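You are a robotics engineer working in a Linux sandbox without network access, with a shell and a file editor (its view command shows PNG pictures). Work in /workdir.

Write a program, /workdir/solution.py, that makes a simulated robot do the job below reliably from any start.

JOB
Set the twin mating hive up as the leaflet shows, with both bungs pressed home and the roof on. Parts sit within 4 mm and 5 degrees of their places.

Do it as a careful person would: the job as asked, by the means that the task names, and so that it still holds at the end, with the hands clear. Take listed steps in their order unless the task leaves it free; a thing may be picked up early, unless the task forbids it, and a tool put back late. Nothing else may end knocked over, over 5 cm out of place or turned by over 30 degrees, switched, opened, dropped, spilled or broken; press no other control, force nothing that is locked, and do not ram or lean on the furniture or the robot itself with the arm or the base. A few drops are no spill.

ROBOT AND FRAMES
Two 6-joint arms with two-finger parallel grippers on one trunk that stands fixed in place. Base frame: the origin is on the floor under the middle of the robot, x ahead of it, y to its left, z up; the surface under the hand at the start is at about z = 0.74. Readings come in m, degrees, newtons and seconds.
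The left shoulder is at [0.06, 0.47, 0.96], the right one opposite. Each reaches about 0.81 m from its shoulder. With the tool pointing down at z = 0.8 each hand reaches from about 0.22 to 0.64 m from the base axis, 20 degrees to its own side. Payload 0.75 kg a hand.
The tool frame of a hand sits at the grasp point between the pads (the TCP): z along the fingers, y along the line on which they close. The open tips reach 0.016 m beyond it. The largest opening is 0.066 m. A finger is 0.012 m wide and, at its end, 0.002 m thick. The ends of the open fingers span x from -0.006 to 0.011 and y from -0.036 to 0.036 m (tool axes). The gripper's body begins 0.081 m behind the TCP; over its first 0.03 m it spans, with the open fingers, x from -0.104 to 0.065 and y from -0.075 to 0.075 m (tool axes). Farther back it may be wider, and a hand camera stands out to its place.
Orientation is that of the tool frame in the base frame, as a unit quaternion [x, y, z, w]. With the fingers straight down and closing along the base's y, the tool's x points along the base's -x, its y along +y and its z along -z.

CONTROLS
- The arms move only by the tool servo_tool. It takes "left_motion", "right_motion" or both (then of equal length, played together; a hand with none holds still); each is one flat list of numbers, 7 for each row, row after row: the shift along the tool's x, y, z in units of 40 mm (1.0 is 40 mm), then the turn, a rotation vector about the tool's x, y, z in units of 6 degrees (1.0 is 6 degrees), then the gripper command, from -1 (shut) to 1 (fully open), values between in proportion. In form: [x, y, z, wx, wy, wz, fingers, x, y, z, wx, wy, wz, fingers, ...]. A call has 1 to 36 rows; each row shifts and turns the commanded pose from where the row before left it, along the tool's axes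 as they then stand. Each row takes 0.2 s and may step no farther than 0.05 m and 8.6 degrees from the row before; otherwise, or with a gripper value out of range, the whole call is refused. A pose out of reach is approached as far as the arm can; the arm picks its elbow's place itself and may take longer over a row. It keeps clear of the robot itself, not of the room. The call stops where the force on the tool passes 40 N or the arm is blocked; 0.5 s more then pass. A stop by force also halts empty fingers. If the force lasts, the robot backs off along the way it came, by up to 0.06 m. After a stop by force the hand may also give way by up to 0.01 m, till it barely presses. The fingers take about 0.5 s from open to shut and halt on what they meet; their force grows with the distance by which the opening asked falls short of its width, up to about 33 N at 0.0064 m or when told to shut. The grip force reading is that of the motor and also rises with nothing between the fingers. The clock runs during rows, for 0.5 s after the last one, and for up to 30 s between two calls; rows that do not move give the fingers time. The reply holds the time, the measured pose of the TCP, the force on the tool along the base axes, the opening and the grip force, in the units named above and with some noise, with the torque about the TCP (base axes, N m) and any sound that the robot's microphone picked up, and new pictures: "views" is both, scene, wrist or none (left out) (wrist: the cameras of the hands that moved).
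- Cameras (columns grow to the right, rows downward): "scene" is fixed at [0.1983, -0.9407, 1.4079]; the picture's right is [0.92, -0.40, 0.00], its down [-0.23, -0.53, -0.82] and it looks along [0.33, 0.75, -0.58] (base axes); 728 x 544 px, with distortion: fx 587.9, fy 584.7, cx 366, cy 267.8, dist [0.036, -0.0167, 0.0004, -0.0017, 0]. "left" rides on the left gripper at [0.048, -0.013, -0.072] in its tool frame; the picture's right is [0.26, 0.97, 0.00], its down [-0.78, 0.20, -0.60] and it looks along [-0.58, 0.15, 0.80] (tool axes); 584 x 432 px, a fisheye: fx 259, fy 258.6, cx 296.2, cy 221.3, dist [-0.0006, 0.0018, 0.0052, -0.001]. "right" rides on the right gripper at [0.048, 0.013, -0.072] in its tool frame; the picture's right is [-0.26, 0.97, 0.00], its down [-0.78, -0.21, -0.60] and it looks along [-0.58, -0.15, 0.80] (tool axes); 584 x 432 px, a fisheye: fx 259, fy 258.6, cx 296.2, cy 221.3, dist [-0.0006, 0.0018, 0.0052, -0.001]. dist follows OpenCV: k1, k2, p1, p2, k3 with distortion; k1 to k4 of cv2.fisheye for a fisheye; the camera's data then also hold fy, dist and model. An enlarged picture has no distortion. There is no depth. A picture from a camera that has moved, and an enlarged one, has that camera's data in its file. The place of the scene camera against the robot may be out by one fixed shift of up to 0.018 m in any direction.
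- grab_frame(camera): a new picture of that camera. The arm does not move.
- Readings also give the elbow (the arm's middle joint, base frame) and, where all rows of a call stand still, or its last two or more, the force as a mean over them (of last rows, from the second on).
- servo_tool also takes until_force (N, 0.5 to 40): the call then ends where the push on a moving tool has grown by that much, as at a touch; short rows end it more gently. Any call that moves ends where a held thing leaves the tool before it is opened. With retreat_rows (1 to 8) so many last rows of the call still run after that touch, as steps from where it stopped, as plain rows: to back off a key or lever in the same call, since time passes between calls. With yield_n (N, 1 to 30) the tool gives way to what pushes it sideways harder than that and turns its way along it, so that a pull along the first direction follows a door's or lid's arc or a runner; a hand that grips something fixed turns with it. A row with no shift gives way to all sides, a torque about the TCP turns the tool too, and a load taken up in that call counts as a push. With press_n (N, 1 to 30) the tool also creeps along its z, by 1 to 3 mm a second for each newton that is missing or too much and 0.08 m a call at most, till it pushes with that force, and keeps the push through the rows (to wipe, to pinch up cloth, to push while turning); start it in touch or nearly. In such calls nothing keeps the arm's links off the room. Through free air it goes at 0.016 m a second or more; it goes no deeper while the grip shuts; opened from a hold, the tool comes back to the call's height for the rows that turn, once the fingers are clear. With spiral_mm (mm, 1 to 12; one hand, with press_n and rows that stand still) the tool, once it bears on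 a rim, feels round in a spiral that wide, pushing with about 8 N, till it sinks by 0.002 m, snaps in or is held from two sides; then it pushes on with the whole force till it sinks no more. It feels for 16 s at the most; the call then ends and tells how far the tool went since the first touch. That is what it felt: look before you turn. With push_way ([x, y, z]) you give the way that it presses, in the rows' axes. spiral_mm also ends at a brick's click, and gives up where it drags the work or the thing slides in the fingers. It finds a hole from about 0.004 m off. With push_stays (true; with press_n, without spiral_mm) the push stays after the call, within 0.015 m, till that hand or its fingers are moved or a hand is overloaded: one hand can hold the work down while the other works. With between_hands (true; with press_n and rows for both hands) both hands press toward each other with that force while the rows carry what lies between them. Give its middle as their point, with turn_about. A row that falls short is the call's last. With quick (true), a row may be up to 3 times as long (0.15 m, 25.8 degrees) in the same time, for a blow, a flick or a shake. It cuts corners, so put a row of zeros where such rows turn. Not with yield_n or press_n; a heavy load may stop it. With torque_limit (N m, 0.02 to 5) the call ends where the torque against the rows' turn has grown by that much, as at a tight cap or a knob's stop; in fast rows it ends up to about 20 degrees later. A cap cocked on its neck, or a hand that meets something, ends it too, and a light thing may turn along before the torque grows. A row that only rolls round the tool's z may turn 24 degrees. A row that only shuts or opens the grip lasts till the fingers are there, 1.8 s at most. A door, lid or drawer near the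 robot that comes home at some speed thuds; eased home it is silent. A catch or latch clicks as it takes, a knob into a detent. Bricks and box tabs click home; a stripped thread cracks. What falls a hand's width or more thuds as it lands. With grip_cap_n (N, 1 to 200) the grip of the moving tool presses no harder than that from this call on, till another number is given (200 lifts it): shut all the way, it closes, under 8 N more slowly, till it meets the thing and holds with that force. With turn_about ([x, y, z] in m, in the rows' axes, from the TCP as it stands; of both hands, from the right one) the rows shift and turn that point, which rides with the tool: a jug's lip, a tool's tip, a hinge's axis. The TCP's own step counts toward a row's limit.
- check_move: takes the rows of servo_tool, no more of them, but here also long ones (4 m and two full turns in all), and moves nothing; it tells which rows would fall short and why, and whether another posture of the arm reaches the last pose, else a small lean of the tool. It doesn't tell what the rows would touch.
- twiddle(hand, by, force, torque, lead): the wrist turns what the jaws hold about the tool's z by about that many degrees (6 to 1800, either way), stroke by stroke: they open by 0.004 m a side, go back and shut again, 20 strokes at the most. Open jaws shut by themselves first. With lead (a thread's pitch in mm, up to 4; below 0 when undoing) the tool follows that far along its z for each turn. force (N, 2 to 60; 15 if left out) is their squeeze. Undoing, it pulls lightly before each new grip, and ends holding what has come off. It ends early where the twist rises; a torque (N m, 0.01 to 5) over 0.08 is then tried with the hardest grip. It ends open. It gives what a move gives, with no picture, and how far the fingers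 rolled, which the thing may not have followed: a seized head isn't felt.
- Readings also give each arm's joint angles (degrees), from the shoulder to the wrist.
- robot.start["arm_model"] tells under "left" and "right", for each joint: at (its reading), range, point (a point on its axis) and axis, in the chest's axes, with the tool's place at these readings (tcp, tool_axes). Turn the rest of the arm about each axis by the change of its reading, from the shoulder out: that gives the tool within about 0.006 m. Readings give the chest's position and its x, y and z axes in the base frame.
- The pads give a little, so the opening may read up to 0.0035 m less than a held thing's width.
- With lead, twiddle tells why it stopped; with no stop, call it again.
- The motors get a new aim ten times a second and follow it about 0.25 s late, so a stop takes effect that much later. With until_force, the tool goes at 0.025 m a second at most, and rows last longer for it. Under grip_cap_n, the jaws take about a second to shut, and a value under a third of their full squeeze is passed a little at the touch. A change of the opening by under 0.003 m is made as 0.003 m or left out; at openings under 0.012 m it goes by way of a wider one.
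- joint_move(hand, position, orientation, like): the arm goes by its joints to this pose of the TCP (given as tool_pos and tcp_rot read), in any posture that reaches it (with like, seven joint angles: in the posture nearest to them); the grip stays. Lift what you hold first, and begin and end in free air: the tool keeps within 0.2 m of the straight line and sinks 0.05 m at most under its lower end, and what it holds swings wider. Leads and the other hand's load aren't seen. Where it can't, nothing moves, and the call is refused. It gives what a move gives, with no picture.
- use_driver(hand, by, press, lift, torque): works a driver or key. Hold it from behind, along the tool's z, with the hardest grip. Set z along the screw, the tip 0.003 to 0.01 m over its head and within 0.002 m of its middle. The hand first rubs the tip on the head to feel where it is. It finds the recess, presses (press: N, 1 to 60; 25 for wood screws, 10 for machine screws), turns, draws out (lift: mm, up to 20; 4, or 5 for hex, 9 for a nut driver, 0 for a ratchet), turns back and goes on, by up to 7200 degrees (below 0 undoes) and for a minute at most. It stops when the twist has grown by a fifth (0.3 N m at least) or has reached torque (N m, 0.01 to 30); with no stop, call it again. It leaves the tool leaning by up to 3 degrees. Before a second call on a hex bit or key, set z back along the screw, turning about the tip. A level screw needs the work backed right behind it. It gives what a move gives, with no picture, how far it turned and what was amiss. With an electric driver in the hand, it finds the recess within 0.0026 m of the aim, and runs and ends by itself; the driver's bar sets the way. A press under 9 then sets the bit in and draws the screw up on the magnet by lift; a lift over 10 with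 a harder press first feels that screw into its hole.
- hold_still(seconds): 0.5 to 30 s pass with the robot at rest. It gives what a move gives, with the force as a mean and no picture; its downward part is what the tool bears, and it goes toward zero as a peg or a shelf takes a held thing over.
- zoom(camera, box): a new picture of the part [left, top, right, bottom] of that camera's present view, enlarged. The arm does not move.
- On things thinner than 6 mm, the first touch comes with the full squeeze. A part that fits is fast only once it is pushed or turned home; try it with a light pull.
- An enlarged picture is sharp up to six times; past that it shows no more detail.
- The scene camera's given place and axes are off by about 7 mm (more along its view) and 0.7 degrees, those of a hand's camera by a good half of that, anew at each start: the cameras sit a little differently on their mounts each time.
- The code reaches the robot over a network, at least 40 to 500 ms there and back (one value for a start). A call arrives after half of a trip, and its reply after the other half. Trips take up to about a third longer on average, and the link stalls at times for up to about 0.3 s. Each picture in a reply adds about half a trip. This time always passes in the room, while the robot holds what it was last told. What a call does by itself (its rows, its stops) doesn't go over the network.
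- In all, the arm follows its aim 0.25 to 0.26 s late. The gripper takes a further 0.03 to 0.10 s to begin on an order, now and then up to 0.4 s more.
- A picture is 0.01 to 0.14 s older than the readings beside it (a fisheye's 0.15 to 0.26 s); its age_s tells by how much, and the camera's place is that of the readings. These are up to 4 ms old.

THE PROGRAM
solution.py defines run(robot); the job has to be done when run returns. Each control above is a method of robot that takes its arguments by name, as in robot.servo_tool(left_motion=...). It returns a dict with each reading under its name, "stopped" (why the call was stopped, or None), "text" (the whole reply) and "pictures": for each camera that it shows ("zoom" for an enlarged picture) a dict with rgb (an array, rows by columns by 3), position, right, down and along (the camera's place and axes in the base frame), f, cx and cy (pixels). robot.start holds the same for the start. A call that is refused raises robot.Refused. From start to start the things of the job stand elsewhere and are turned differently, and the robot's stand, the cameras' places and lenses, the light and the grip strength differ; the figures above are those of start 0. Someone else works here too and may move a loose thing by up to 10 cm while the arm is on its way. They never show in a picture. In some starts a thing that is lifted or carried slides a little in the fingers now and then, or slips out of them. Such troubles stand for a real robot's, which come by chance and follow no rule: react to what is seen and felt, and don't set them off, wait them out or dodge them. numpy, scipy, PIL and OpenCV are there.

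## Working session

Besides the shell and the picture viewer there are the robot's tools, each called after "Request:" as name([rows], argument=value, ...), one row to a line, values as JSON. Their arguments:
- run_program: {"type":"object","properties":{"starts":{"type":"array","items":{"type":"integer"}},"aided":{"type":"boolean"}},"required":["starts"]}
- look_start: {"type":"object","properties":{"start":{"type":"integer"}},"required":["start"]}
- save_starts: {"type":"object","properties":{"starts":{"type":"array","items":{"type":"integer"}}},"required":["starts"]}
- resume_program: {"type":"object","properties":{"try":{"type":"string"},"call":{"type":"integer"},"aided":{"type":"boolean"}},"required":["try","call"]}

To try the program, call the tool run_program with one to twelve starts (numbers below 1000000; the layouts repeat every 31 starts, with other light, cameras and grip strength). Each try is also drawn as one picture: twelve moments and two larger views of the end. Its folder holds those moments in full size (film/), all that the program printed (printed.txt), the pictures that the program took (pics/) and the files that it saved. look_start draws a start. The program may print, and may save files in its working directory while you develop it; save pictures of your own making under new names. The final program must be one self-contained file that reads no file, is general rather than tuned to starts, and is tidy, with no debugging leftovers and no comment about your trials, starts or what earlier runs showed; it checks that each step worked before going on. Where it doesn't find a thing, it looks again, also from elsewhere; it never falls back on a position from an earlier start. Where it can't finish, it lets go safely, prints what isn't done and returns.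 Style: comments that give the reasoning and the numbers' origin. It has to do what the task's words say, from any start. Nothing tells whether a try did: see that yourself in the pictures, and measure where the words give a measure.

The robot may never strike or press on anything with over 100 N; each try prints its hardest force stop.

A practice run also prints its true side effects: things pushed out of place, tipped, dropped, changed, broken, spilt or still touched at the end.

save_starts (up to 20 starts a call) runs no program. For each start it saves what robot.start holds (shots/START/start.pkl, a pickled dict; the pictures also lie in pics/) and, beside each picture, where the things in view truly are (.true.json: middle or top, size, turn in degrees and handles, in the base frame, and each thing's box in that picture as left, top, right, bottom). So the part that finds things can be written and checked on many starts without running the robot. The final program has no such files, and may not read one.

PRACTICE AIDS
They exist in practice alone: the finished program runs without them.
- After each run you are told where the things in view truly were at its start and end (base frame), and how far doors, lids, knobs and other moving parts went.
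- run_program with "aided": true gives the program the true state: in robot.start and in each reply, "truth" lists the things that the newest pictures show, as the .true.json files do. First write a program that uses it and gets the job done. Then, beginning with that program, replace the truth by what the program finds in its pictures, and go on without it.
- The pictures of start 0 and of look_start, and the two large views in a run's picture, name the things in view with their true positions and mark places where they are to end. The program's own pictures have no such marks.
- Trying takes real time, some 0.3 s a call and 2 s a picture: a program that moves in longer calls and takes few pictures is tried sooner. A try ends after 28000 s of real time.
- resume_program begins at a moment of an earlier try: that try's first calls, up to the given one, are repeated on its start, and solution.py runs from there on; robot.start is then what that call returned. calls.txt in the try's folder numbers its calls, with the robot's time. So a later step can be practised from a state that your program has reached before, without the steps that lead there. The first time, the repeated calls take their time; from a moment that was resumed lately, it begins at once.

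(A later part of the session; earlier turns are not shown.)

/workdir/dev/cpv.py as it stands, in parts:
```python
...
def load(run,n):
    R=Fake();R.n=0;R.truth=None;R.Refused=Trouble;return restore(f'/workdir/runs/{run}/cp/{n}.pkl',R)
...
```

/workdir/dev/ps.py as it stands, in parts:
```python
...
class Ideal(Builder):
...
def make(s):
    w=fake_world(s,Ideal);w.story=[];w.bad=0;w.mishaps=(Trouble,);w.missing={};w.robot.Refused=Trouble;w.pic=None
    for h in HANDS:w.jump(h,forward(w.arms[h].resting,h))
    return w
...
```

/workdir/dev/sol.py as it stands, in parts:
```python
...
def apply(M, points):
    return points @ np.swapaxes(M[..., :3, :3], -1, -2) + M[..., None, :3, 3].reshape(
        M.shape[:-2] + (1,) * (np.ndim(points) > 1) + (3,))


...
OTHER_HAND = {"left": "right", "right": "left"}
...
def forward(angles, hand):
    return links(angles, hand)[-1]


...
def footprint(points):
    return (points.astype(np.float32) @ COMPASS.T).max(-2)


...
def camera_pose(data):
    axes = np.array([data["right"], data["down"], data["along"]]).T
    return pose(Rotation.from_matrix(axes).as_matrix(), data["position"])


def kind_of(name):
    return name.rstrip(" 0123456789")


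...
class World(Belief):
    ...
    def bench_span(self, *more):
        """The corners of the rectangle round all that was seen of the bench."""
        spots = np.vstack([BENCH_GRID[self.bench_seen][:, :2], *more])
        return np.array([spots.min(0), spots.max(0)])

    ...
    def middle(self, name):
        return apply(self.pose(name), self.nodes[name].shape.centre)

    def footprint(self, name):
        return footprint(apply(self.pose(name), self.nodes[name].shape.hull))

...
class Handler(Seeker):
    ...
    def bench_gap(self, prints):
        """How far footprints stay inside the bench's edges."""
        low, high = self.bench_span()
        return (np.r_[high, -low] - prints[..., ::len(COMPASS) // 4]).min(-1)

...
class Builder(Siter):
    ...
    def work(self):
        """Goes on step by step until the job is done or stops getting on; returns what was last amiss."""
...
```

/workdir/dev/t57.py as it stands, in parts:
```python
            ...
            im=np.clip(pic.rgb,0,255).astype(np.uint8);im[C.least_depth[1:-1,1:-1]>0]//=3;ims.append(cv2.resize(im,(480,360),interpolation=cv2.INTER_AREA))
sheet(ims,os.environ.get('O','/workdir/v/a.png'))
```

```bash
cd /workdir && cat > dev/pics.py <<'E'
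"""pics.py RUN first count : that many pictures from this number on (no logs needed) -> v/a.png"""
import sys,cv2,numpy as np,json,glob
run=sys.argv[1];num=lambda f:int(f.split('/')[-1].split('_')[0])
fs=[f for f in sorted(glob.glob(f'/workdir/runs/{run}/pics/*.png'),key=num) if num(f)>=int(sys.argv[2])][:int(sys.argv[3])]
ims=[];S=int(__import__('os').environ.get('S',380))
for f in fs:
    im=cv2.imread(f);j=json.load(open(f[:-3]+'json'));print(num(f),j['position'],j['along'],j['f'])
    im=cv2.resize(im,(S,S*im.shape[0]//im.shape[1]));im=np.pad(im,((0,max(0,S-im.shape[0])),(0,0),(0,0)))[:S]
    cv2.putText(im,str(num(f)),(5,20),0,.7,(255,255,255),2);ims.append(im)
c=3 if len(ims)<=6 else 4
ims+=[ims[0]*0]*(-len(ims)%c)
cv2.imwrite('/workdir/v/a.png',np.vstack([np.hstack(ims[i:i+c]) for i in range(0,len(ims),c)]))
E
python dev/pics.py 041_start1033 425 12
```

```text
425 [-0.0973, -1.1404, 2.1973] [0.3327, 0.6132, -0.7164] 730.3
426 [-0.0973, -1.1404, 2.1973] [0.3327, 0.6132, -0.7164] 730.3
430 [0.3199, -0.2279, 0.8944] [0.0896, -0.5151, -0.8524] 257.1
432 [0.315, -0.2241, 0.855] [0.084, -0.5204, -0.8498] 257.1
437 [0.3137, -0.2226, 0.8587] [0.0792, -0.5186, -0.8513] 257.1
439 [0.4099, -0.0141, 1.0709] [-0.1842, 0.6786, -0.711] 257.1
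442 [0.303, 0.1622, 1.1294] [0.5857, -0.7351, -0.3414] 257.1
444 [0.3119, 0.1487, 1.1022] [0.5897, -0.7368, -0.3308] 257.1
450 [0.3178, 0.1411, 1.0826] [0.5972, -0.7314, -0.3296] 257.1
460 [-0.0973, -1.1404, 2.1973] [0.3327, 0.6132, -0.7164] 730.3
461 [-0.0973, -1.1404, 2.1973] [0.3327, 0.6132, -0.7164] 730.3
462 [-0.0973, -1.1404, 2.1973] [0.3327, 0.6132, -0.7164] 730.3
```

View /workdir/v/a.png

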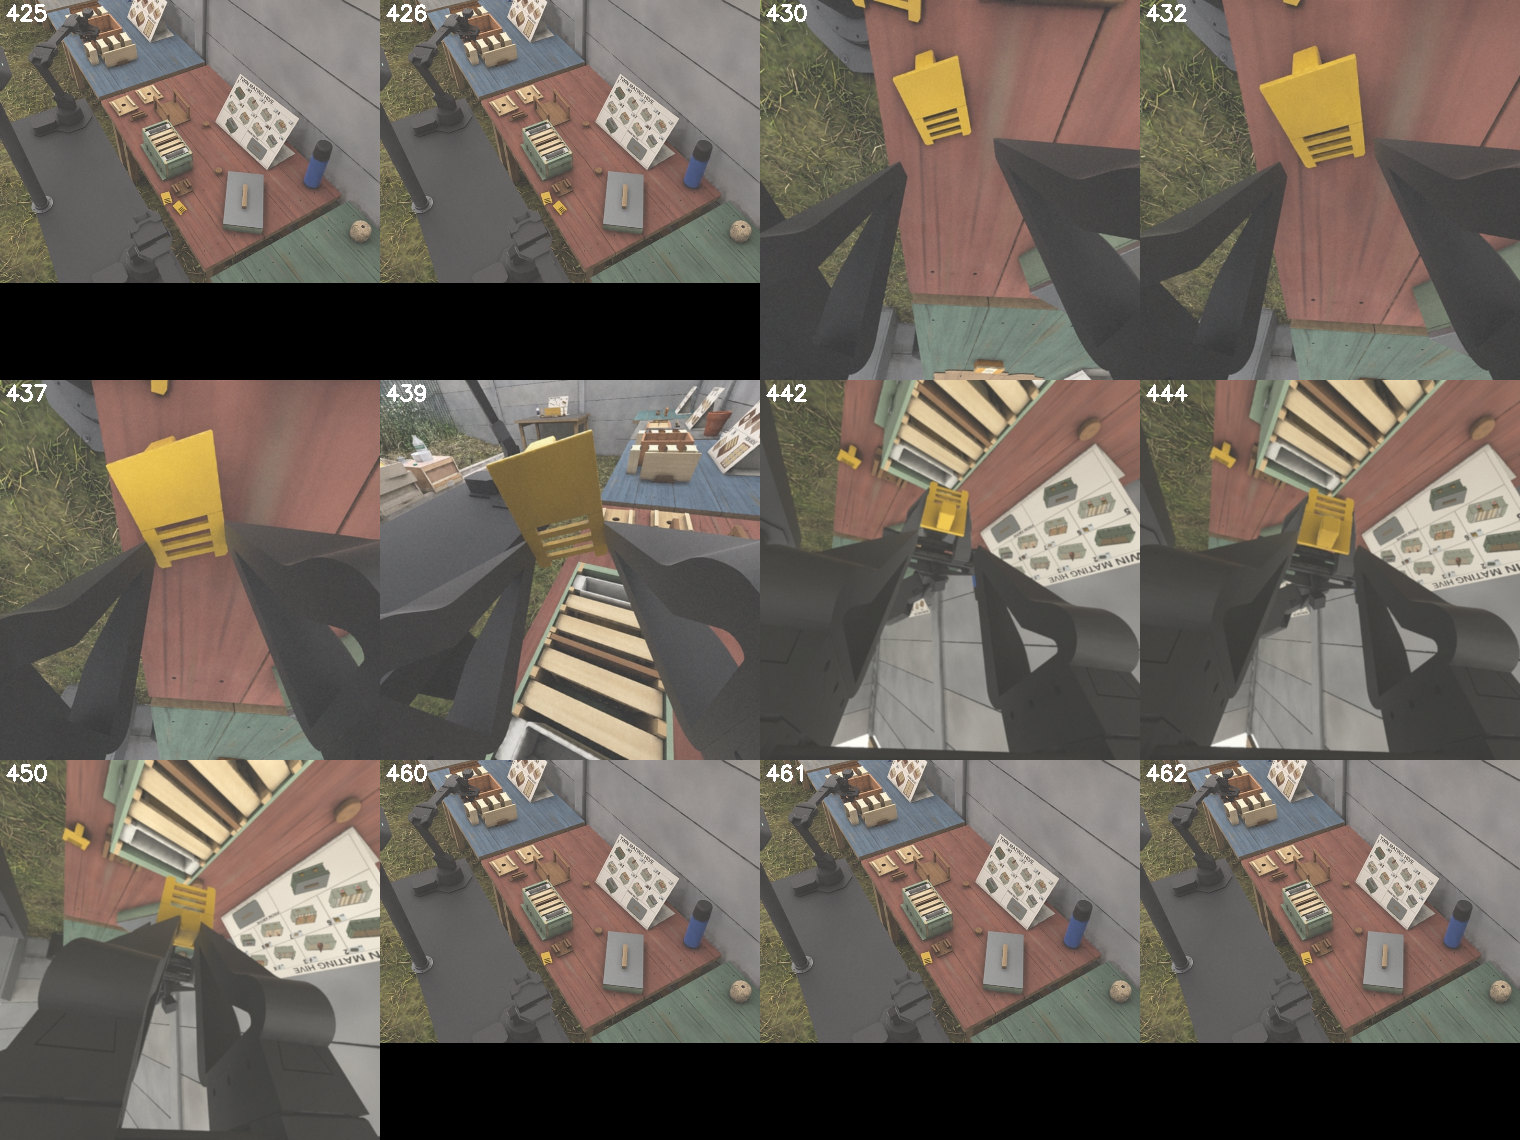

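```bash
cd /workdir && cat > solution.py <<'E'
def run(robot):
    s=robot.start
    print(s.get('stopped'));print(s['text'][:1500])
E
cat src/70_motion.py
```

```text
# ---------------------------------------------------------------------------------------------
# Moving.  The joints stick: each one follows only once its command has crossed a band of friction.
# The program keeps count of where in that band each command stands and crosses it when a joint
# has to turn round; what is left it takes out by the readings.
# ---------------------------------------------------------------------------------------------

# Measured joint by joint: the reading less the command in the band's middle, per metre of lever; the
# size of the jerks in which it moves; and its stiffness in N m per radian under a push with the fingertips.
SAG = np.radians([0, 2.1, 1, 2, 0.4, 0])
SMALLEST_STEP = np.radians([0.03, 0.06, 0.08, 0.3, 0.3, 0.3])
STIFFNESS = np.array([43, 265, 227, 10, 37, 10])
FAST, SLOW, CREEP = 0.03, 0.012, 0.004      # metres in one row of 0.2 s
DRAWN_IN = np.radians([0, -20, 110, 0, 70, 0])
# In free air the joints' friction reads as an upward force between -4 and 8 N.  Well beyond these,
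# the hand is caught, or it bears on something.
CAUGHT, BEARING = -5.5, 12
STAND_OFF = 0.015       # a long move ends up to a centimetre off its aim, so it ends this far from all things


def take_up(slack, before, after):
    """Where the commands stand in their bands after the joints have moved."""
    # Half of each band, a little under its measure; the shoulder's grows with its load.
    band = np.radians([0.1, 0.28 + 0.92 * wrist_reach(after), 0.22, 0.1, 0.12, 0.1])
    return np.clip(slack + 2 * band * (after - before) / SMALLEST_STEP, -band, band)


class Trouble(Exception):
    """A step did not go as planned."""


class Mover(Looker):
    def __init__(self, robot):
        super().__init__(robot)
        for arm in self.arms.values():
            arm.slack, arm.fingers, arm.load = np.zeros(6), 1.0, None
            self.anchor(arm.hand)
            arm.resting = self.resting_posture(arm.hand)

    # ---- room for the hands ----

    def hand_probes(self, opening):
        return hand_probes(self.robot_shapes, opening)

    def load_probes(self, name, held):
        points = apply(held, self.nodes[name].shape.probes)
        return np.c_[points, np.zeros(len(points))]

    def around(self, *without):
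        """The things that no hand holds."""
        return [name for name in self.things if name not in (*without, *(arm.load for arm in self.arms.values()))]

    def solids(self, names):
        return [(self.nodes[name].shape, self.pose(name)) for name in names] + [(self.robot_shapes["mount"], np.eye(4))]

    def hand_bodies(self, tool, opening):
        parts = self.robot_shapes
        return ([(parts[side], tool @ shift(y=side * opening / 2)) for side in (-1, 1)]
                + [(parts["palm"], tool), (parts["camera"], tool)])

    def arm_bodies(self, hand):
        arm = self.arms[hand]
        found = self.hand_bodies(self.pose(hand), arm.opening)
        found.append((self.robot_shapes["forearm"], links(arm.angles, hand)[3]))
        return found + ([(self.nodes[arm.load].shape, self.pose(arm.load))] if arm.load else [])

    # ---- single calls ----

    def command_for(self, hand, angles):
        """The commanded angles at which the joints read these ones, in free air."""
        return angles + self.arms[hand].slack - SAG * levers(angles, hand)

    def anchor(self, hand):
        """The robot does not tell its command, and a sum of rows drifts; in free air the readings give it."""
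        self.arms[hand].command = forward(self.command_for(hand, self.arms[hand].angles), hand)

    def send(self, hand, commands, fingers=None, **options):
        """Plays commanded poses; two still rows at the end let the arm come to rest before a picture."""
        arm = self.arms[hand]
        commands = np.concatenate([[arm.command], commands, [commands[-1]] * 2])
        steps = difference(commands[:-1], commands[1:]) / np.repeat([40 * MM, 6 * DEG], 3)
        fingers = np.broadcast_to(arm.fingers if fingers is None else fingers, len(steps))
        rows, arm.fingers = np.c_[steps, fingers], fingers[-1]
        for first in range(0, len(rows), 36):
            part = rows[first:first + 36]
            reply = self.robot.servo_tool(**{f"{hand}_motion": part.ravel().tolist()}, **options)
            self.note(reply)
            arm.command = commands[first + len(part)]
            short = [key for key in reply if "out of reach" in key]
            if reply["stopped"] or short:
                self.anchor(hand)
                raise Trouble(f"the {hand} arm stopped: {reply['stopped'] or reply[short[0]]}")
        return reply

    def play(self, hand, path, pace, afresh=False):
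        """Leads the readings along a path of joint angles, starting and ending softly.

        afresh: the command's lead over the readings, as left by pressing on something, is given up.
        """
        arm = self.arms[hand]
        path = np.vstack([arm.angles, path])
        tools = forward(path, hand)
        distances, angles = gap(tools[:-1], tools[1:])
        turning = np.maximum(angles, abs(np.diff(path, axis=0)).max(1)) / (5 * DEG * np.sqrt(pace / FAST))
        rows = np.r_[0, np.cumsum(np.maximum(distances / pace, turning) + 1e-9)]
        speeds = np.arange(1.0, np.ceil(rows[-1] + min(rows[-1], 2)) + 1)
        speeds = np.minimum(np.minimum(speeds, speeds[::-1]), 3)
        done = np.cumsum(speeds) / speeds.sum()
        wanted = np.stack([np.interp(done * rows[-1], rows, joint) for joint in path.T], 1)
        lead = solve(arm.command, hand) - self.command_for(hand, arm.angles)
        commands, before = [], arm.angles
        for share, angles in zip(done, wanted):
            arm.slack = take_up(arm.slack, before, angles)
            commands.append(self.command_for(hand, angles) + (1 - afresh * share) * lead)
            before = angles
        self.send(hand, forward(np.array(commands), hand))

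    def set_opening(self, hand, opening):
        self.send(hand, [self.arms[hand].command], np.clip(2 * opening / FULL_OPENING - 1, -1, 1))

    # ---- short, exact moves ----

    def glide(self, hand, tool, pace=SLOW, point=PINCH, afresh=False):
        """Takes the hand to a true pose, with a point of it going straight."""
        arm = self.arms[hand]
        goal = self.reading_for(hand, tool)
        change = solve(goal, hand) - arm.angles
        if (change + arm.angles < LOWEST - 8 * DEG).any() or (change + arm.angles > HIGHEST + 8 * DEG).any():
            raise Trouble(f"the {hand} arm cannot reach that far")
        # Wrist joints with less than a jerk to go stay put; the big joints bring the point to its place.
        change[3:][abs(change[3:]) < SMALLEST_STEP[3:]] = 0
        about = pose(p=point)
        for _ in range(2):
            angles = arm.angles + change
            slope = adjoint(inverse(about))[:3] @ jacobian(angles, hand)[:, :3]
            change[:3] += np.linalg.solve(slope, difference(forward(angles, hand) @ about, goal @ about)[:3])
        goal = forward(arm.angles + change, hand)
        count = 2 + int(gap(arm.read, goal)[0] / 0.02 + gap(arm.read, goal)[1] / (10 * DEG))
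        path = solve(blend(arm.read @ about, goal @ about, np.linspace(0, 1, count)[1:]) @ inverse(about), hand)
        self.play(hand, path, pace, afresh)

    def miss(self, hand, tool, point=PINCH):
        """How far a point of the hand lies off its place, in the base's axes, and the hand's turn off its own."""
        now = self.pose(hand)
        return apply(now, point) - apply(tool, point), gap(now, tool)[1]

    def settle(self, hand, tool, within, pace=SLOW, point=PINCH, tries=6, height=5 * MM):
        """Glides to a pose and corrects until the point is within a distance of its place.

        The shoulder's wide band of friction makes the height coarser than the rest, so a height
        that is near enough is left alone.  A hand that bears on something is not pushed on.
        """
        for attempt in range(tries + 1):
            off, angle = self.miss(hand, tool, point)
            if np.linalg.norm(off[:2]) < within and abs(off[2]) < height and angle < 0.6 * DEG + within / 0.25:
                return True
            if attempt < tries and self.arms[hand].force[2] < BEARING:
                self.glide(hand, shift(z=off[2] * (abs(off[2]) < 0.7 * height)) @ tool, pace, point)
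        return False

    def nudge(self, hand, offset):
        """Shifts the hand straight.  After a push the first part of the way only takes the push off."""
        goal = pose(p=offset) @ self.pose(hand)
        for _ in range(5):
            self.glide(hand, goal, afresh=True)
            self.anchor(hand)
            if self.miss(hand, goal)[0] @ unit(offset) > -6 * MM:
                return
        raise Trouble(f"the {hand} hand does not come free")

    def press(self, hand, force, rows=6, sway=None, way=-UP):
        """Lets the hand sink until it pushes with a force; sway lists shifts to go through meanwhile."""
        arm = self.arms[hand]
        before, shifts = arm.angles, np.zeros((rows, 3)) if sway is None else sway
        self.send(hand, pose(p=shifts) @ arm.command, press_n=force, push_way=(way @ arm.read[:3, :3]).tolist())
        arm.slack = take_up(arm.slack, before, arm.angles)
        self.anchor(hand)

    def bear_down(self, hand, force):
        """Pushes straight down with the fingertips.  The soft joints give way sideways, so the command goes askew."""
        arm = self.arms[hand]
        slope = arm.read[:3, :3] @ adjoint(pose(p=-FINGERTIP))[:3] @ jacobian(arm.angles, hand)
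        way = unit(slope / STIFFNESS @ slope.T @ -UP)
        # A stop by force only means that the push was firm enough.
        with contextlib.suppress(Trouble):
            self.press(hand, force * -way[2], rows=12, way=way)
        self.nudge(hand, -0.025 * way)

    # ---- long moves ----

    def ways(self, hand, start, end):
        """Joint paths between two postures, the plainest first."""
        count = 4 + int(abs(end - start).max() / (4 * DEG))
        shares = np.linspace(0, 1, count)[:, None]
        straight = start + (end - start) * shares
        # With the arm's own turn taken out, the hand can turn about one axis: a load then stays level.
        first, last = (turn(2, -angles[0]) @ forward(angles, hand)[:3, :3] for angles in (start, end))
        spin = Rotation.from_matrix(last @ first.T).as_rotvec()
        wrists = links(straight, hand)[4][:, :3, 3]
        for lift in (0, 0.04, 0.08, 0.14):
            raised = wrists + lift * np.minimum(4 * np.minimum(shares, 1 - shares), 1) * UP
            turns = [turn(2, straight[:, 0]) @ Rotation.from_rotvec(shares * vector).as_matrix() @ first
                     for vector in (spin, spin - 2 * np.pi * unit(spin))]
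            for R in turns + [forward(straight, hand)[:, :3, :3]]:
                path = solve(pose(R, raised) @ shift(z=HAND_LENGTH), hand)
                if (abs(np.diff(path, axis=0)).max() < 25 * DEG and (path > LOWEST - 8 * DEG).all()
                        and (path < HIGHEST + 8 * DEG).all()):
                    yield path
            if not lift:
                yield straight

    def surroundings(self, hand):
        """The probes of a hand and its load, and all that they have to keep clear of."""
        arm = self.arms[hand]
        probes = self.hand_probes(arm.opening)
        if arm.load:
            probes = np.vstack([probes, self.load_probes(arm.load, self.nodes[arm.load].local)])
        return probes, self.solids(self.around()) + self.arm_bodies(OTHER_HAND[hand])

    def way_out(self, hand, tool, room):
        """The shortest straight shift that gives a hand at a pose that much room, or the most there is."""
        ways = unit(np.vstack([UP, -tool[:3, 2], COMPASS[::12] + 0.4 * UP]))
        lengths = np.arange(0, 0.1, 0.008)
        offsets = ways[:, None] * lengths[:, None]
        tools = pose(p=offsets) @ tool
        rooms = clearance(tools, *self.surroundings(hand))
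        costs = lengths + 8 * np.maximum(room - rooms, 0) + 0.01 * (np.arange(len(ways)) > 1)[:, None]
        # On its way the hand must not get into anything, nor out of reach.
        barred = (rooms < min(rooms[0, 0], 3 * MM) - 1.5 * MM) | np.isinf(strain(solve(tools, hand), 7 * DEG))
        costs[:, 1:][np.cumsum(barred[:, 1:], axis=1) > 0] = np.inf
        return offsets.reshape(-1, 3)[np.argmin(costs)]

    def route(self, hand, start, end):
        """A path that is as clear of everything as its two ends allow, or None."""
        probes, obstacles = self.surroundings(hand)
        error = inverse(self.arms[hand].read) @ self.pose(hand)
        for path in self.ways(hand, start, end):
            tools = forward(path, hand) @ error
            start_off, end_off = (np.linalg.norm(tools[:, :3, 3] - tools[i, :3, 3], axis=1) for i in (0, -1))
            # Under way, the hand may be a centimetre lower than it is told.
            sunk = pose(p=np.outer(np.minimum(np.minimum(start_off, end_off) / 12, 0.01), -UP)) @ tools
            room = np.minimum(clearance(tools, probes, obstacles), clearance(sunk, probes, obstacles))
            if (room > np.minimum(np.minimum(start_off / 6 + room[0], end_off / 6 + room[-1]) - 3 * MM, 0.018)).all():
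                return path
        return None

    def detours(self, hand, start, end):
        """Lists of postures by which to go from one to another, the plainest first."""
        yield []
        # The arm draws in and rises, swings, and reaches out again.
        for share in (0.5, 1.0):
            yield [angles + share * (DRAWN_IN - angles) * [0, 1, 1, 0, 0, 0] for angles in (start, end)]
        # Failing that, it goes by any two postures in free air, over the two ends.
        stations = []
        for angles in (start, end):
            found = solve(pose(p=self.rng.normal(0.1 * UP, 0.05, (400, 3))) @ forward(angles, hand), hand)
            free = clearance(forward(found, hand), *self.surroundings(hand)) > STAND_OFF
            stations.append(found[free & np.isfinite(strain(found))][:25])
        yield from zip(*stations)

    def travel(self, hand, tool):
        """Takes the hand, and what it holds, through free air to a little over a true pose."""
        offset = self.way_out(hand, self.pose(hand), 0.6 * STAND_OFF)
        if offset.any():
            self.nudge(hand, offset)
        tool = shift(z=0.007) @ tool
        tool = pose(p=self.way_out(hand, tool, STAND_OFF)) @ tool
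        start, end = self.arms[hand].angles, solve(self.reading_for(hand, tool), hand)
        for stations in self.detours(hand, start, end):
            legs = [self.route(hand, a, b) for a, b in itertools.pairwise([start, *stations, end])]
            if all(leg is not None for leg in legs):
                self.play(hand, np.vstack(legs), FAST, afresh=True)
                return self.anchor(hand)
        raise Trouble(f"the {hand} arm finds no free way")

    def resting_posture(self, hand):
        """The arm turned outwards, so that it hides as little of the bench from the scene camera as it can."""
        view, parts = self.pose("scene camera"), self.robot_shapes
        spots = np.stack(np.meshgrid(np.linspace(0.24, 0.8, 20), np.linspace(-0.7, 0.6, 40), TABLE_Z), -1)
        rays = apply(inverse(view), spots.reshape(-1, 3))

        def hidden(angles):
            frames = links(angles, hand)
            bodies = [(parts["upper arm"], frames[1]), (parts["forearm"], frames[3])]
            bodies += self.hand_bodies(frames[6], FULL_OPENING)
            return np.sum(trace(bodies, view, rays)[1] >= 0) + 3 * abs(angles[0])

        return min((np.radians([-SIDE[hand] * waist, lean, elbow, 0, 60, 0]) for waist in (45, 70, 90, 110, 125)
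                    for lean, elbow in ((-20, 110), (15, 90), (-45, 135))), key=hidden)

    def at_rest(self, hand):
        return abs(self.arms[hand].angles - self.arms[hand].resting).max() < 12 * DEG

    def rest_both(self):
        for hand in HANDS:
            self.rest(hand)

    def rest(self, hand):
        if not self.at_rest(hand):
            self.travel(hand, forward(self.arms[hand].resting, hand))
```

Request:
resume_program(try="041_start1033", call=404)

```text
start 1033: the program ran to its end; ended at 888 s after 0 calls; force stops 0; side effects: mh guard1 on the floor; picture: runs/042_start1033/film.png
truly, at the start (base frame, m): twin mating hive middle [0.555, 0.061, 0.797], turned -91.0 degrees; divider middle [0.405, 0.402, 0.8], turned 0.0 degrees; mini frame middle [0.58, 0.407, 0.799], turned 0.0 degrees; mini frame middle [0.58, 0.359, 0.799], turned 0.0 degrees; mini frame middle [0.58, 0.311, 0.799], turned 0.0 degrees; mini frame middle [0.58, 0.263, 0.799], turned 0.0 degrees; mini feeder middle [0.359, 0.268, 0.78], turned 2.0 degrees; queen guard slide middle [0.291, -0.173, 0.744], turned 171.0 degrees; inner cover middle [0.368, 0.154, 0.752], turned 1.0 degrees; mini feeder middle [0.392, 0.346, 0.78], turned 5.0 degrees; queen guard slide middle [0.317, -0.248, 0.744], turned -162.0 degrees; inner cover middle [0.384, -0.012, 0.752], turned -2.0 degrees; mating hive roof middle [0.583, -0.369, 0.775], turned 53.0 degrees; cork bung middle [0.699, 0.157, 0.749], turned 94.0 degrees; cork bung middle [0.583, -0.156, 0.749], turned -6.0 degrees
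truly, at the end (base frame, m): twin mating hive middle [0.406, 0.062, 0.797], turned -91.0 degrees; divider middle [0.416, 0.062, 0.802], turned 179.0 degrees; mini frame middle [0.416, 0.086, 0.804], turned 180.0 degrees; mini frame middle [0.415, 0.038, 0.804], turned -1.0 degrees; mini frame middle [0.415, 0.003, 0.804], turned -1.0 degrees; mini frame middle [0.417, 0.121, 0.804], turned -1.0 degrees; mini feeder middle [0.416, 0.157, 0.809], turned 179.0 degrees; queen guard slide middle [0.291, -0.173, 0.744], turned 171.0 degrees; inner cover middle [0.37, 0.535, 0.752], turned -176.0 degrees; mini feeder middle [0.414, -0.033, 0.809], turned -1.0 degrees; queen guard slide middle [0.177, 0.11, 0.05], turned -167.0 degrees; inner cover middle [0.541, 0.555, 0.752], turned 1.0 degrees; mating hive roof middle [0.583, -0.369, 0.775], turned 53.0 degrees; cork bung middle [0.699, 0.157, 0.749], turned 94.0 degrees; cork bung middle [0.583, -0.156, 0.749], turned -6.0 degrees; brown honey box left front ear middle [0.381, -1.092, 0.741], turned to -0.0 degrees (shut 90.0, open 0.0)
truly, parts that move: brown honey box left front ear turns from 90 (shut) to 0 (open) degrees: -0 at the start, -0 to -0 on the way, -0 at the end
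stopped in row 36 (left hand): the held thing left the tool; the commanded pose is now the measured one
t: 888.3
left_tool_pos: [0.3029, 0.0042, 0.8882]
left_tcp_rot: [-0.039, 0.951, -0.017, 0.307]
left_wrist_force: [0.4, -0.1, -0.3]
left_wrist_torque: [0.03, -0.07, -0.02]
left_grip_width: 0.0
left_gripper_force: 25.9
left_joint angles: [74.8, 32.4, 0.0, 83.5, -40.4, 60.1, 99.0]
left_elbow: [0.1149, 0.266, 1.1809]
right_tool_pos: [0.061, -0.9472, 0.9772]
right_tcp_rot: [0.661, 0.737, -0.101, 0.101]
right_wrist_force: [0.2, 1.9, -0.4]
right_wrist_torque: [-0.12, 0.02, -0.01]
right_grip_width: 0.0557
right_gripper_force: 0.1
right_joint angles: [-90.3, 13.7, 0.0, 89.5, 1.1, 60.5, -7.0]
right_elbow: [0.0589, -0.599, 1.237]
left joints allow a turn about the tool's z of: [270.0, -70.0]
chest position: [-0.0001, -0.0002, 0.9601]
chest axes: [[1.0, 0.0, 0.0], [0.0, 1.0, 0.0], [0.0, 0.0, 1.0]]
heard: thud, thud
stopped in row 36 (left hand): the held thing left the tool; the commanded pose is now the measured one
```

```bash
cd /workdir && cp bak/final_041.py solution.py
```

```text
(no output)
```

```bash
cd /workdir/dev && cat ps.py; cat ../src/88_siting.py | sed -n 1,120p; grep -n -A12 "def bench_span" ../src/*.py | cut -d- -f3- | cut -c1-150
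```

```text
"""planning simulator: ideal execution on a fake world.  ps.py starts... (env J=jitter seed)"""
from fw import *
from ov import sheet
class Ideal(Builder):
    def say(s,*a):s.story.append(' '.join(map(str,a)))
    def seek(s,*a):raise Trouble('seek')
    def review(s,*a):pass
    def look(s,cam,names,*a):return dict.fromkeys(names,True)
    def recover(s):s.say('!!');s.bad+=1
    def set_opening(s,h,o):s.arms[h].opening=o
    def jump(s,h,tool):
        a=s.arms[h];a.read=a.command=tool;a.angles=solve(tool,h);s.nodes[h].local=tool
        assert (a.angles>LOWEST-8*DEG).all() and (a.angles<HIGHEST+8*DEG).all(),('range',np.degrees(a.angles))
    def play(s,h,path,*a,**k):s.jump(h,forward(path[-1],h))
    def press(s,*a,**k):pass
    def grip(s,h,name,g):
        G=s.grips[kind_of(name)];s.nodes[name].parent=h;s.nodes[name].local=inverse(G.tools[g]);s.arms[h].load=name;s.arms[h].attempts=0;s.arms[h].width=s.arms[h].opening=G.widths[g]
    def take(s,p):s.say(f'{p.hand[0].upper()}:{p.name.replace(" ","")}[{p.cost:.0f}{"s" if not np.allclose(p.tool,s.grips[kind_of(p.name)].tools[p.grip]) else ""}]');super().take(p)
    def pass_on(s,*a):s.say('pass');super().pass_on(*a)
    def put_down(s,h,*a):
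        n=s.arms[h].load;super().put_down(h,*a);s.nodes[n].local=lying(s.nodes[n].shape,s.pose(n)[:3,:3],*s.pose(n)[:2,3]);s.say('down'+f1(s.pose(n)[:2,3],2))
    def touch_down(s,h,n,t):super().touch_down(h,n,t);s._t=n;s.say('t%.0f'%np.degrees(np.arccos(-(s.pose(n)@t)[2,2])))
    def audit(s,k):pass
    def check_seat(s,n):s.unchecked.remove(n)
    def note_snap(s,n):s.snapped.add(n)
    def press(s,h,f,rows=0,sway=None,way=None):
        if sway is not None:s.nodes[s._t].local=pose(p=sway[-1])@s.nodes[s._t].local;s.say('DRAW',s._t,f1(sway[-1],2))
    def lose(s,n):pass
    def discover(s,c):pass
    def haul(s,h,path):
        super().haul(h,path);s.say(f'DRAG{h[0]}{len(path)}'+f1(s.pose('hive')[:2,3],2)+'%.0f'%np.degrees(yaw_of(s.pose('hive'))))
    def set_in(s,h,n,seat):
        s.rest(OTHER_HAND[h]);s.travel(h,s.aim(n,seat,HOVER[kind_of(n)]+.005));s.glide(h,s.aim(n,seat,DROP[kind_of(n)]));s.say('set%.0f/%.0f'%(np.degrees(s.arms[h].angles[2]),np.degrees(np.arccos(-s.pose(h)[2,2]))));s.nodes[n].local=inverse(s.pose(h))@s.seat_pose(seat);s.let_go(h,seat.base);s.seated[n]=seat
    def step(s):
        try:
            was=s.sited;r=super().step()
            if s.sited and not was:s.pic=top(s,k=350)
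            return r
        except Trouble as e:
            s.say('TROUBLE',e)
            if s.bad>2:raise StopIteration
            raise
def make(s):
    w=fake_world(s,Ideal);w.story=[];w.bad=0;w.mishaps=(Trouble,);w.missing={};w.robot.Refused=Trouble;w.pic=None
    for h in HANDS:w.jump(h,forward(w.arms[h].resting,h))
    return w
if __name__=='__main__':
    ims=[]
    for s in map(int,sys.argv[1:]):
        t=time.time();w=make(s);a=top(w,k=350,title=str(s))
        try:r=w.work()
        except StopIteration:r='FAILED'
        print(s,r,'%.0fs'%(time.time()-t),' '.join(w.story),flush=True)
        ims+=[a]+([w.pic] if w.pic is not None else [])
    sheet(ims,os.environ.get('O','/workdir/v/a.png'),1000)


# ---------------------------------------------------------------------------------------------
# Siting the hive.  Where it stands, the arms may not reach all its seats, above all when its front
# faces away.  It is too heavy for one hand to lift, so it is drawn over the bench by a wall.
# ---------------------------------------------------------------------------------------------

SITE_STEP, SITE_TURN = 0.015, 7.5 * DEG
BERTH = 0.012           # the moving hive keeps this far from other things
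MOVING, CLEARING = 40, 10       # the costs of moving the hive at all, and of each thing put aside for that


class Siter(Fitter):
    def fixed(self):
        return [name for name in self.around("hive") if name not in (*self.loose(), *self.seated)]

    def taking_costs(self, hand, name, names):
        grips = self.grips[kind_of(name)]
        tools = self.pose(name) @ grips.tools
        return grips.costs + self.rate(hand, tools, grips.widths + 0.01, self.lift_for(name), names)

    def entry_costs(self, kind):
        """For each hand and hold: about what it costs to get a part of a kind into it."""
        grips, name = self.grips[kind], next(name for name in self.unseated() if kind_of(name) == kind)
        costs = {hand: self.taking_costs(hand, name, []) for hand in HANDS}
        if kind in RESTS:
            costs = {hand: np.minimum(cost, REGRASP + grips.costs) for hand, cost in costs.items()}
        for _ in range(2):
            costs = {hand: np.minimum(costs[hand], (grips.passing_costs + costs[OTHER_HAND[hand]]).min(1) + grips.costs)
                     for hand in HANDS}
        return costs

    def building_costs(self, sites):
        """About what it costs to fill all seats, for each of a stack of the hive's poses."""
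        total, floor = np.zeros(len(sites)), lying(self.shapes["hive"], np.eye(3))
        parts = [(self.shapes["hive"], floor)]
        for kind, seats in SEATS.items():
            parts += [(self.shapes[kind], floor @ seat) for seat in seats]
            if self.all_seated(kind):
                continue
            grips, entry = self.grips[kind], self.entry_costs(kind)
            usable = grips.fit & grips.off_bench(lying(self.shapes[kind], np.eye(3)))
            probes = self.hand_probes(grips.widths[usable].max() + SETTING_ROOM)
            for index, seat in enumerate(seats, len(parts) - len(seats)):
                tools = (seat @ likenesses(kind)[:2 - (kind == "bung"), None] @ grips.tools[usable]).reshape(-1, 4, 4)
                free = clearance(floor @ shift(z=DROP[kind]) @ tools, probes, parts[:index] + parts[index + 1:]) > -MM
                if kind == "bung":
                    # Upright fingers reach 0.56 m from the shoulder; to press on a bung they had better not lean much.
                    total += (np.maximum(from_shoulders((sites @ seat)[:, :3, 3]) - 0.56, 0) / 0.045) ** 2
                best = np.full(len(sites), np.inf)
                for hand in HANDS:
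                    entries = np.resize((entry[hand] + blindness(kind, grips.tools))[usable], len(tools))
                    holds = np.flatnonzero(free & np.isfinite(entries))
                    holds = holds[::1 + len(holds) // 90]
                    open_sites = np.flatnonzero(np.isfinite(total))
                    poses = sites[open_sites, None] @ tools[holds]
                    # An arm near the end of its reach is coarse, and the hive may yet shift a little.
                    cost = strain(solve(poses, hand))
                    near = np.isfinite(cost)
                    cost[near] = np.maximum(cost[near], strain(solve(shift(z=HOVER[kind]) @ poses[near], hand)))
                    cost = np.where(cost < 2.1, 2 * cost + entries[holds], np.inf)
                    if kind == "slide":
                        near = np.isfinite(cost)
                        room = clearance(poses[near], grips.probes[::3], self.solids(self.fixed()))
                        cost[near] += np.where(room > 0.01, 0, np.inf)
                    best[open_sites] = np.minimum(best[open_sites], cost.min(1, initial=np.inf))
                total += best
        return total

    def access_gaps(self, name, prints):
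        """The room that footprints of the hive leave for a hand that takes a thing or, failing that, draws it out."""
        grips = self.grips[kind_of(name)]
        holds = np.vstack([grips.tools[self.taking_costs(hand, name, self.fixed()) < 8] for hand in HANDS])
        tools, pull = self.pose(name) @ holds, 0 if len(holds) else 0.035
        if not len(tools):
            tools = pose(p=self.middle(name) + 0.01 * UP) @ leaning(self.rng, 5000) @ pose(p=-FINGERTIP)
            tools = np.vstack([tools[self.rate(hand, tools, 0, 0.02, self.fixed()) < 8] for hand in HANDS])
        hands = apply(tools[::1 + len(tools) // 20], grips.probes[:, :3])
        gaps = [ground_gap(prints, footprint(points[points[:, 2] < TABLE_Z + (RIM + 20) * MM])) for points in hands]
        return np.max(gaps, axis=0) - pull if gaps else np.ones(len(prints))

    def plan_site(self):
        """The hive's poses on its way to the best site; for each loose thing in that way, how soon it is."""
        M, hull = self.pose("hive"), self.shapes["hive"].hull
        steps = np.stack(np.meshgrid(np.arange(-16, 7), np.arange(-16, 17), np.arange(48), indexing="ij"), -1)
        cells = np.arange(steps.size // 3).reshape(steps.shape[:3])
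        start, steps = cells[16, 16, 0], steps.reshape(-1, 3)
        sites = standing(*(M[:2, 3] + SITE_STEP * steps[:, :2]).T, TABLE_Z, yaw_of(M) + SITE_TURN * steps[:, 2])
        prints = (footprint(hull @ np.swapaxes(sites[:48, :3, :3], 1, 2))[steps[:, 2]]
                  + sites[:, :3, 3].astype(np.float32) @ COMPASS.T)

        def too_near(gaps):
            return gaps < min(BERTH, gaps[start] - MM)

        gaps = [self.bench_gap(prints)] + [ground_gap(prints, self.footprint(name)) for name in self.fixed()]
        barred = np.any([too_near(gap) for gap in gaps], axis=0) | (abs(steps[:, :2] - [-5, 0]) >= [11, 16]).any(1)
        tight = sum((np.maximum(2.5 * BERTH - gap, 0) / BERTH) ** 2 for gap in gaps) / 3
        loose = self.loose()
        covers = np.array([too_near(ground_gap(prints, self.footprint(name))) for name in loose])
        takeable = np.isfinite([self.plan_taking(name, None, self.loose(name)).cost for name in loose])
        prices = np.where(takeable, CLEARING, 15 * CLEARING)
        sources, targets, weights = [], [], []
        for move in itertools.product((-1, 0, 1), repeat=3):
            a, b = cells.ravel(), np.roll(cells, move, (0, 1, 2)).ravel()
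            a, b = a[~barred[a] & ~barred[b]], b[~barred[a] & ~barred[b]]
            sources.append(a)
            targets.append(b)
            weights.append(0.3 * np.linalg.norm(move) + tight[b] + prices @ (covers[:, b] & ~covers[:, a]))
        sources, targets, weights = map(np.concatenate, (sources, targets, weights))
        graph = csr_matrix((weights, (sources, targets)), (cells.size, cells.size))
        distances, previous = dijkstra(graph, indices=start, return_predecessors=True)

        ends = np.flatnonzero(np.isfinite(distances) & (steps % 2 == 0).all(1))
        shuts_in = np.array([self.access_gaps(name, prints[ends]) < 0.005 for name in loose]) & ~covers[:, ends]
        costs = distances[ends] + MOVING * (ends != start) + self.building_costs(sites[ends]) + prices @ shuts_in
        # A slide that falls from its entrance has to land on the bench.
        entrances = footprint(apply(sites[ends], np.array(SEATS["slide"])[:, :3, 3]))
        costs += (np.maximum(0.09 - self.bench_gap(entrances), 0) / 0.02) ** 2
        if not np.isfinite(costs.min()):
            raise Trouble("there is no site at which the hive can be built")
../src/60_world.py:109:    def bench_span(self, *more):
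        """The corners of the rectangle round all that was seen of the bench."""
        spots = np.vstack([BENCH_GRID[self.bench_seen][:, :2], *more])
        return np.array([spots.min(0), spots.max(0)])

    def corners(self, *names):
        return np.vstack([apply(self.pose(name), self.nodes[name].shape.corners) for name in names])

    def middle(self, name):
        return apply(self.pose(name), self.nodes[name].shape.centre)

    def footprint(self, name):
        return footprint(apply(self.pose(name), self.nodes[name].shape.hull))
```

```bash
cd /workdir/dev && cat > t_edge.py <<'E'
from ps import *
import pickle
rec=[]
play=Ideal.play
def p(s,h,path,*a,**k):
    arm=s.arms[h]
    if arm.load and arm.load!='hive':
        T=forward(np.vstack([arm.angles,path]),h)@s.nodes[arm.load].local
        c=apply(T,s.nodes[arm.load].shape.centre);g=s.bench_gap(footprint(c[:,None]));d=np.linalg.norm(np.diff(c,axis=0),axis=1)
        rec.append((kind_of(arm.load),d.sum(),d[g[1:]<0].sum(),d[g[1:]<.05].sum(),g.min(),g[0],g[-1],c[:,2].max()))
    play(s,h,path,*a,**k)
Ideal.play=p
meet=[]
grip=Ideal.grip
def gr(s,h,name,g):
    if s.arms[OTHER_HAND[h]].load==name:meet.append((kind_of(name),float(s.bench_gap(footprint(s.middle(name)[None]))),s.middle(name)[2]))
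    grip(s,h,name,g)
Ideal.grip=gr
for s in map(int,sys.argv[1:]):
    t=time.time();w=make(s);rec.clear();meet.clear()
    try:r=w.work()
    except StopIteration:r='FAILED'
    a=np.array([x[1:] for x in rec])
    print(s,r,'%.0fs'%(time.time()-t),'edge %.2f'%w.bench_span()[0,0],'len %.1f off %.2f near %.2f'%tuple(a[:,:3].sum(0)),'dips',[(x[0],round(x[4],2)) for x in rec if x[4]<min(x[5],x[6],.06)-.015],'meet',[(k[:2],round(g,2)) for k,g,z in meet],'TR',sum('TROUBLE' in x for x in w.story),flush=True)
E
(OMP_NUM_THREADS=1 timeout 400 python t_edge.py 10 8 5 13 2 > /tmp/e1 2>&1 & OMP_NUM_THREADS=1 timeout 400 python t_edge.py 11 14 17 20 23 > /tmp/e2 2>&1; wait); cat /tmp/e1 /tmp/e2 | sed 's/np.float64//g' | cut -c1-420
```

```text
Traceback (most recent call last):
  File "/workdir/dev/t_edge.py", line 21, in <module>
    try:r=w.work()
          ~~~~~~^^
  File "/workdir/dev/sol.py", line 3050, in work
    if not self.step():
           ~~~~~~~~~^^
  File "/workdir/dev/ps.py", line 36, in step
    was=s.sited;r=super().step()
                  ~~~~~~~~~~~~^^
  File "/workdir/dev/sol.py", line 3000, in step
    self.sited = self.fetch(self.next_kind()) if self.sited else not self.move_hive()
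                                                                     ~~~~~~~~~~~~~~^^
  File "/workdir/dev/sol.py", line 2900, in move_hive
    self.pick_up(min(plans, key=lambda plan: plan.cost))
    ~~~~~~~~~~~~^^^^^^^^^^^^^^^^^^^^^^^^^^^^^^^^^^^^^^^^
  File "/workdir/dev/sol.py", line 2114, in pick_up
    self.take(plan)
    ~~~~~~~~~^^^^^^
  File "/workdir/dev/ps.py", line 18, in take
    def take(s,p):s.say(f'{p.hand[0].upper()}:{p.name.replace(" ","")}[{p.cost:.0f}{"s" if not np.allclose(p.tool,s.grips[kind_of(p.name)].tools[p.grip]) else ""}]');super().take(p)
                                                                                                                                                                      ~~~~~~~~~~~~^^^
  File "/workdir/dev/sol.py", line 2183, in take
    origin = plan.name, self.pose(plan.name), self.shoot("scene")
                                              ~~~~~~~~~~^^^^^^^^^
  File "/workdir/dev/sol.py", line 1100, in shoot
    picture = Picture(self.robot.zoom(camera=camera, box=box)["pictures"]["zoom"], camera)
                      ^^^^^^^^^^^^^^^
AttributeError: 'Fake' object has no attribute 'zoom'
Traceback (most recent call last):
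  File "/workdir/dev/t_edge.py", line 21, in <module>
    try:r=w.work()
          ~~~~~~^^
  File "/workdir/dev/sol.py", line 3050, in work
    if not self.step():
           ~~~~~~~~~^^
  File "/workdir/dev/ps.py", line 36, in step
    was=s.sited;r=super().step()
                  ~~~~~~~~~~~~^^
  File "/workdir/dev/sol.py", line 3000, in step
    self.sited = self.fetch(self.next_kind()) if self.sited else not self.move_hive()
                                                                     ~~~~~~~~~~~~~~^^
  File "/workdir/dev/sol.py", line 2900, in move_hive
    self.pick_up(min(plans, key=lambda plan: plan.cost))
    ~~~~~~~~~~~~^^^^^^^^^^^^^^^^^^^^^^^^^^^^^^^^^^^^^^^^
  File "/workdir/dev/sol.py", line 2114, in pick_up
    self.take(plan)
    ~~~~~~~~~^^^^^^
  File "/workdir/dev/ps.py", line 18, in take
    def take(s,p):s.say(f'{p.hand[0].upper()}:{p.name.replace(" ","")}[{p.cost:.0f}{"s" if not np.allclose(p.tool,s.grips[kind_of(p.name)].tools[p.grip]) else ""}]');super().take(p)
                                                                                                                                                                      ~~~~~~~~~~~~^^^
  File "/workdir/dev/sol.py", line 2183, in take
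    origin = plan.name, self.pose(plan.name), self.shoot("scene")
                                              ~~~~~~~~~~^^^^^^^^^
  File "/workdir/dev/sol.py", line 1100, in shoot
    picture = Picture(self.robot.zoom(camera=camera, box=box)["pictures"]["zoom"], camera)
                      ^^^^^^^^^^^^^^^
AttributeError: 'Fake' object has no attribute 'zoom'
```

```bash
cd /workdir/dev && sed -i 's/    def audit(s,k):pass/    def audit(s,k):pass\n    def shoot(s,*a):pass\n    def check_way_up(s,*a):pass/' ps.py && (OMP_NUM_THREADS=1 timeout 400 python t_edge.py 10 8 5 13 2 > /tmp/e1 2>&1 & OMP_NUM_THREADS=1 timeout 400 python t_edge.py 11 14 17 20 23 > /tmp/e2 2>&1; wait); tail -qn5 /tmp/e1 /tmp/e2 | sed 's/np.float64//g' | cut -c1-420
```

```text
10 None 61s edge 0.27 len 11.6 off 0.00 near 0.79 dips [('bung', (0.03))] meet [('sl', 0.03), ('sl', 0.07)] TR 0
8 None 73s edge 0.22 len 11.0 off 0.00 near 0.31 dips [('cover', (0.04)), ('slide', (0.01))] meet [('sl', 0.09), ('sl', 0.09)] TR 0
5 None 58s edge 0.27 len 11.2 off 0.15 near 1.15 dips [('cover', (0.01)), ('slide', (-0.01))] meet [('sl', -0.02), ('sl', 0.0)] TR 0
13 None 45s edge 0.22 len 12.9 off 0.55 near 1.01 dips [('slide', (-0.11)), ('slide', (0.02)), ('slide', (-0.04))] meet [('fe', 0.12), ('fr', 0.09), ('sl', 0.18), ('sl', 0.19)] TR 0
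2 None 70s edge 0.27 len 11.5 off 0.46 near 1.18 dips [('slide', (-0.0)), ('slide', (-0.12))] meet [('fe', 0.11), ('sl', 0.04), ('sl', 0.02)] TR 0
              ~~~~^^^
  File "/workdir/dev/vt.py", line 66, in shot
    r=pickle.load(open(f'/workdir/shots/{s}/start.pkl','rb'));seen={}
                  ~~~~^^^^^^^^^^^^^^^^^^^^^^^^^^^^^^^^^^^^^^
FileNotFoundError: [Errno 2] No such file or directory: '/workdir/shots/20/start.pkl'
```

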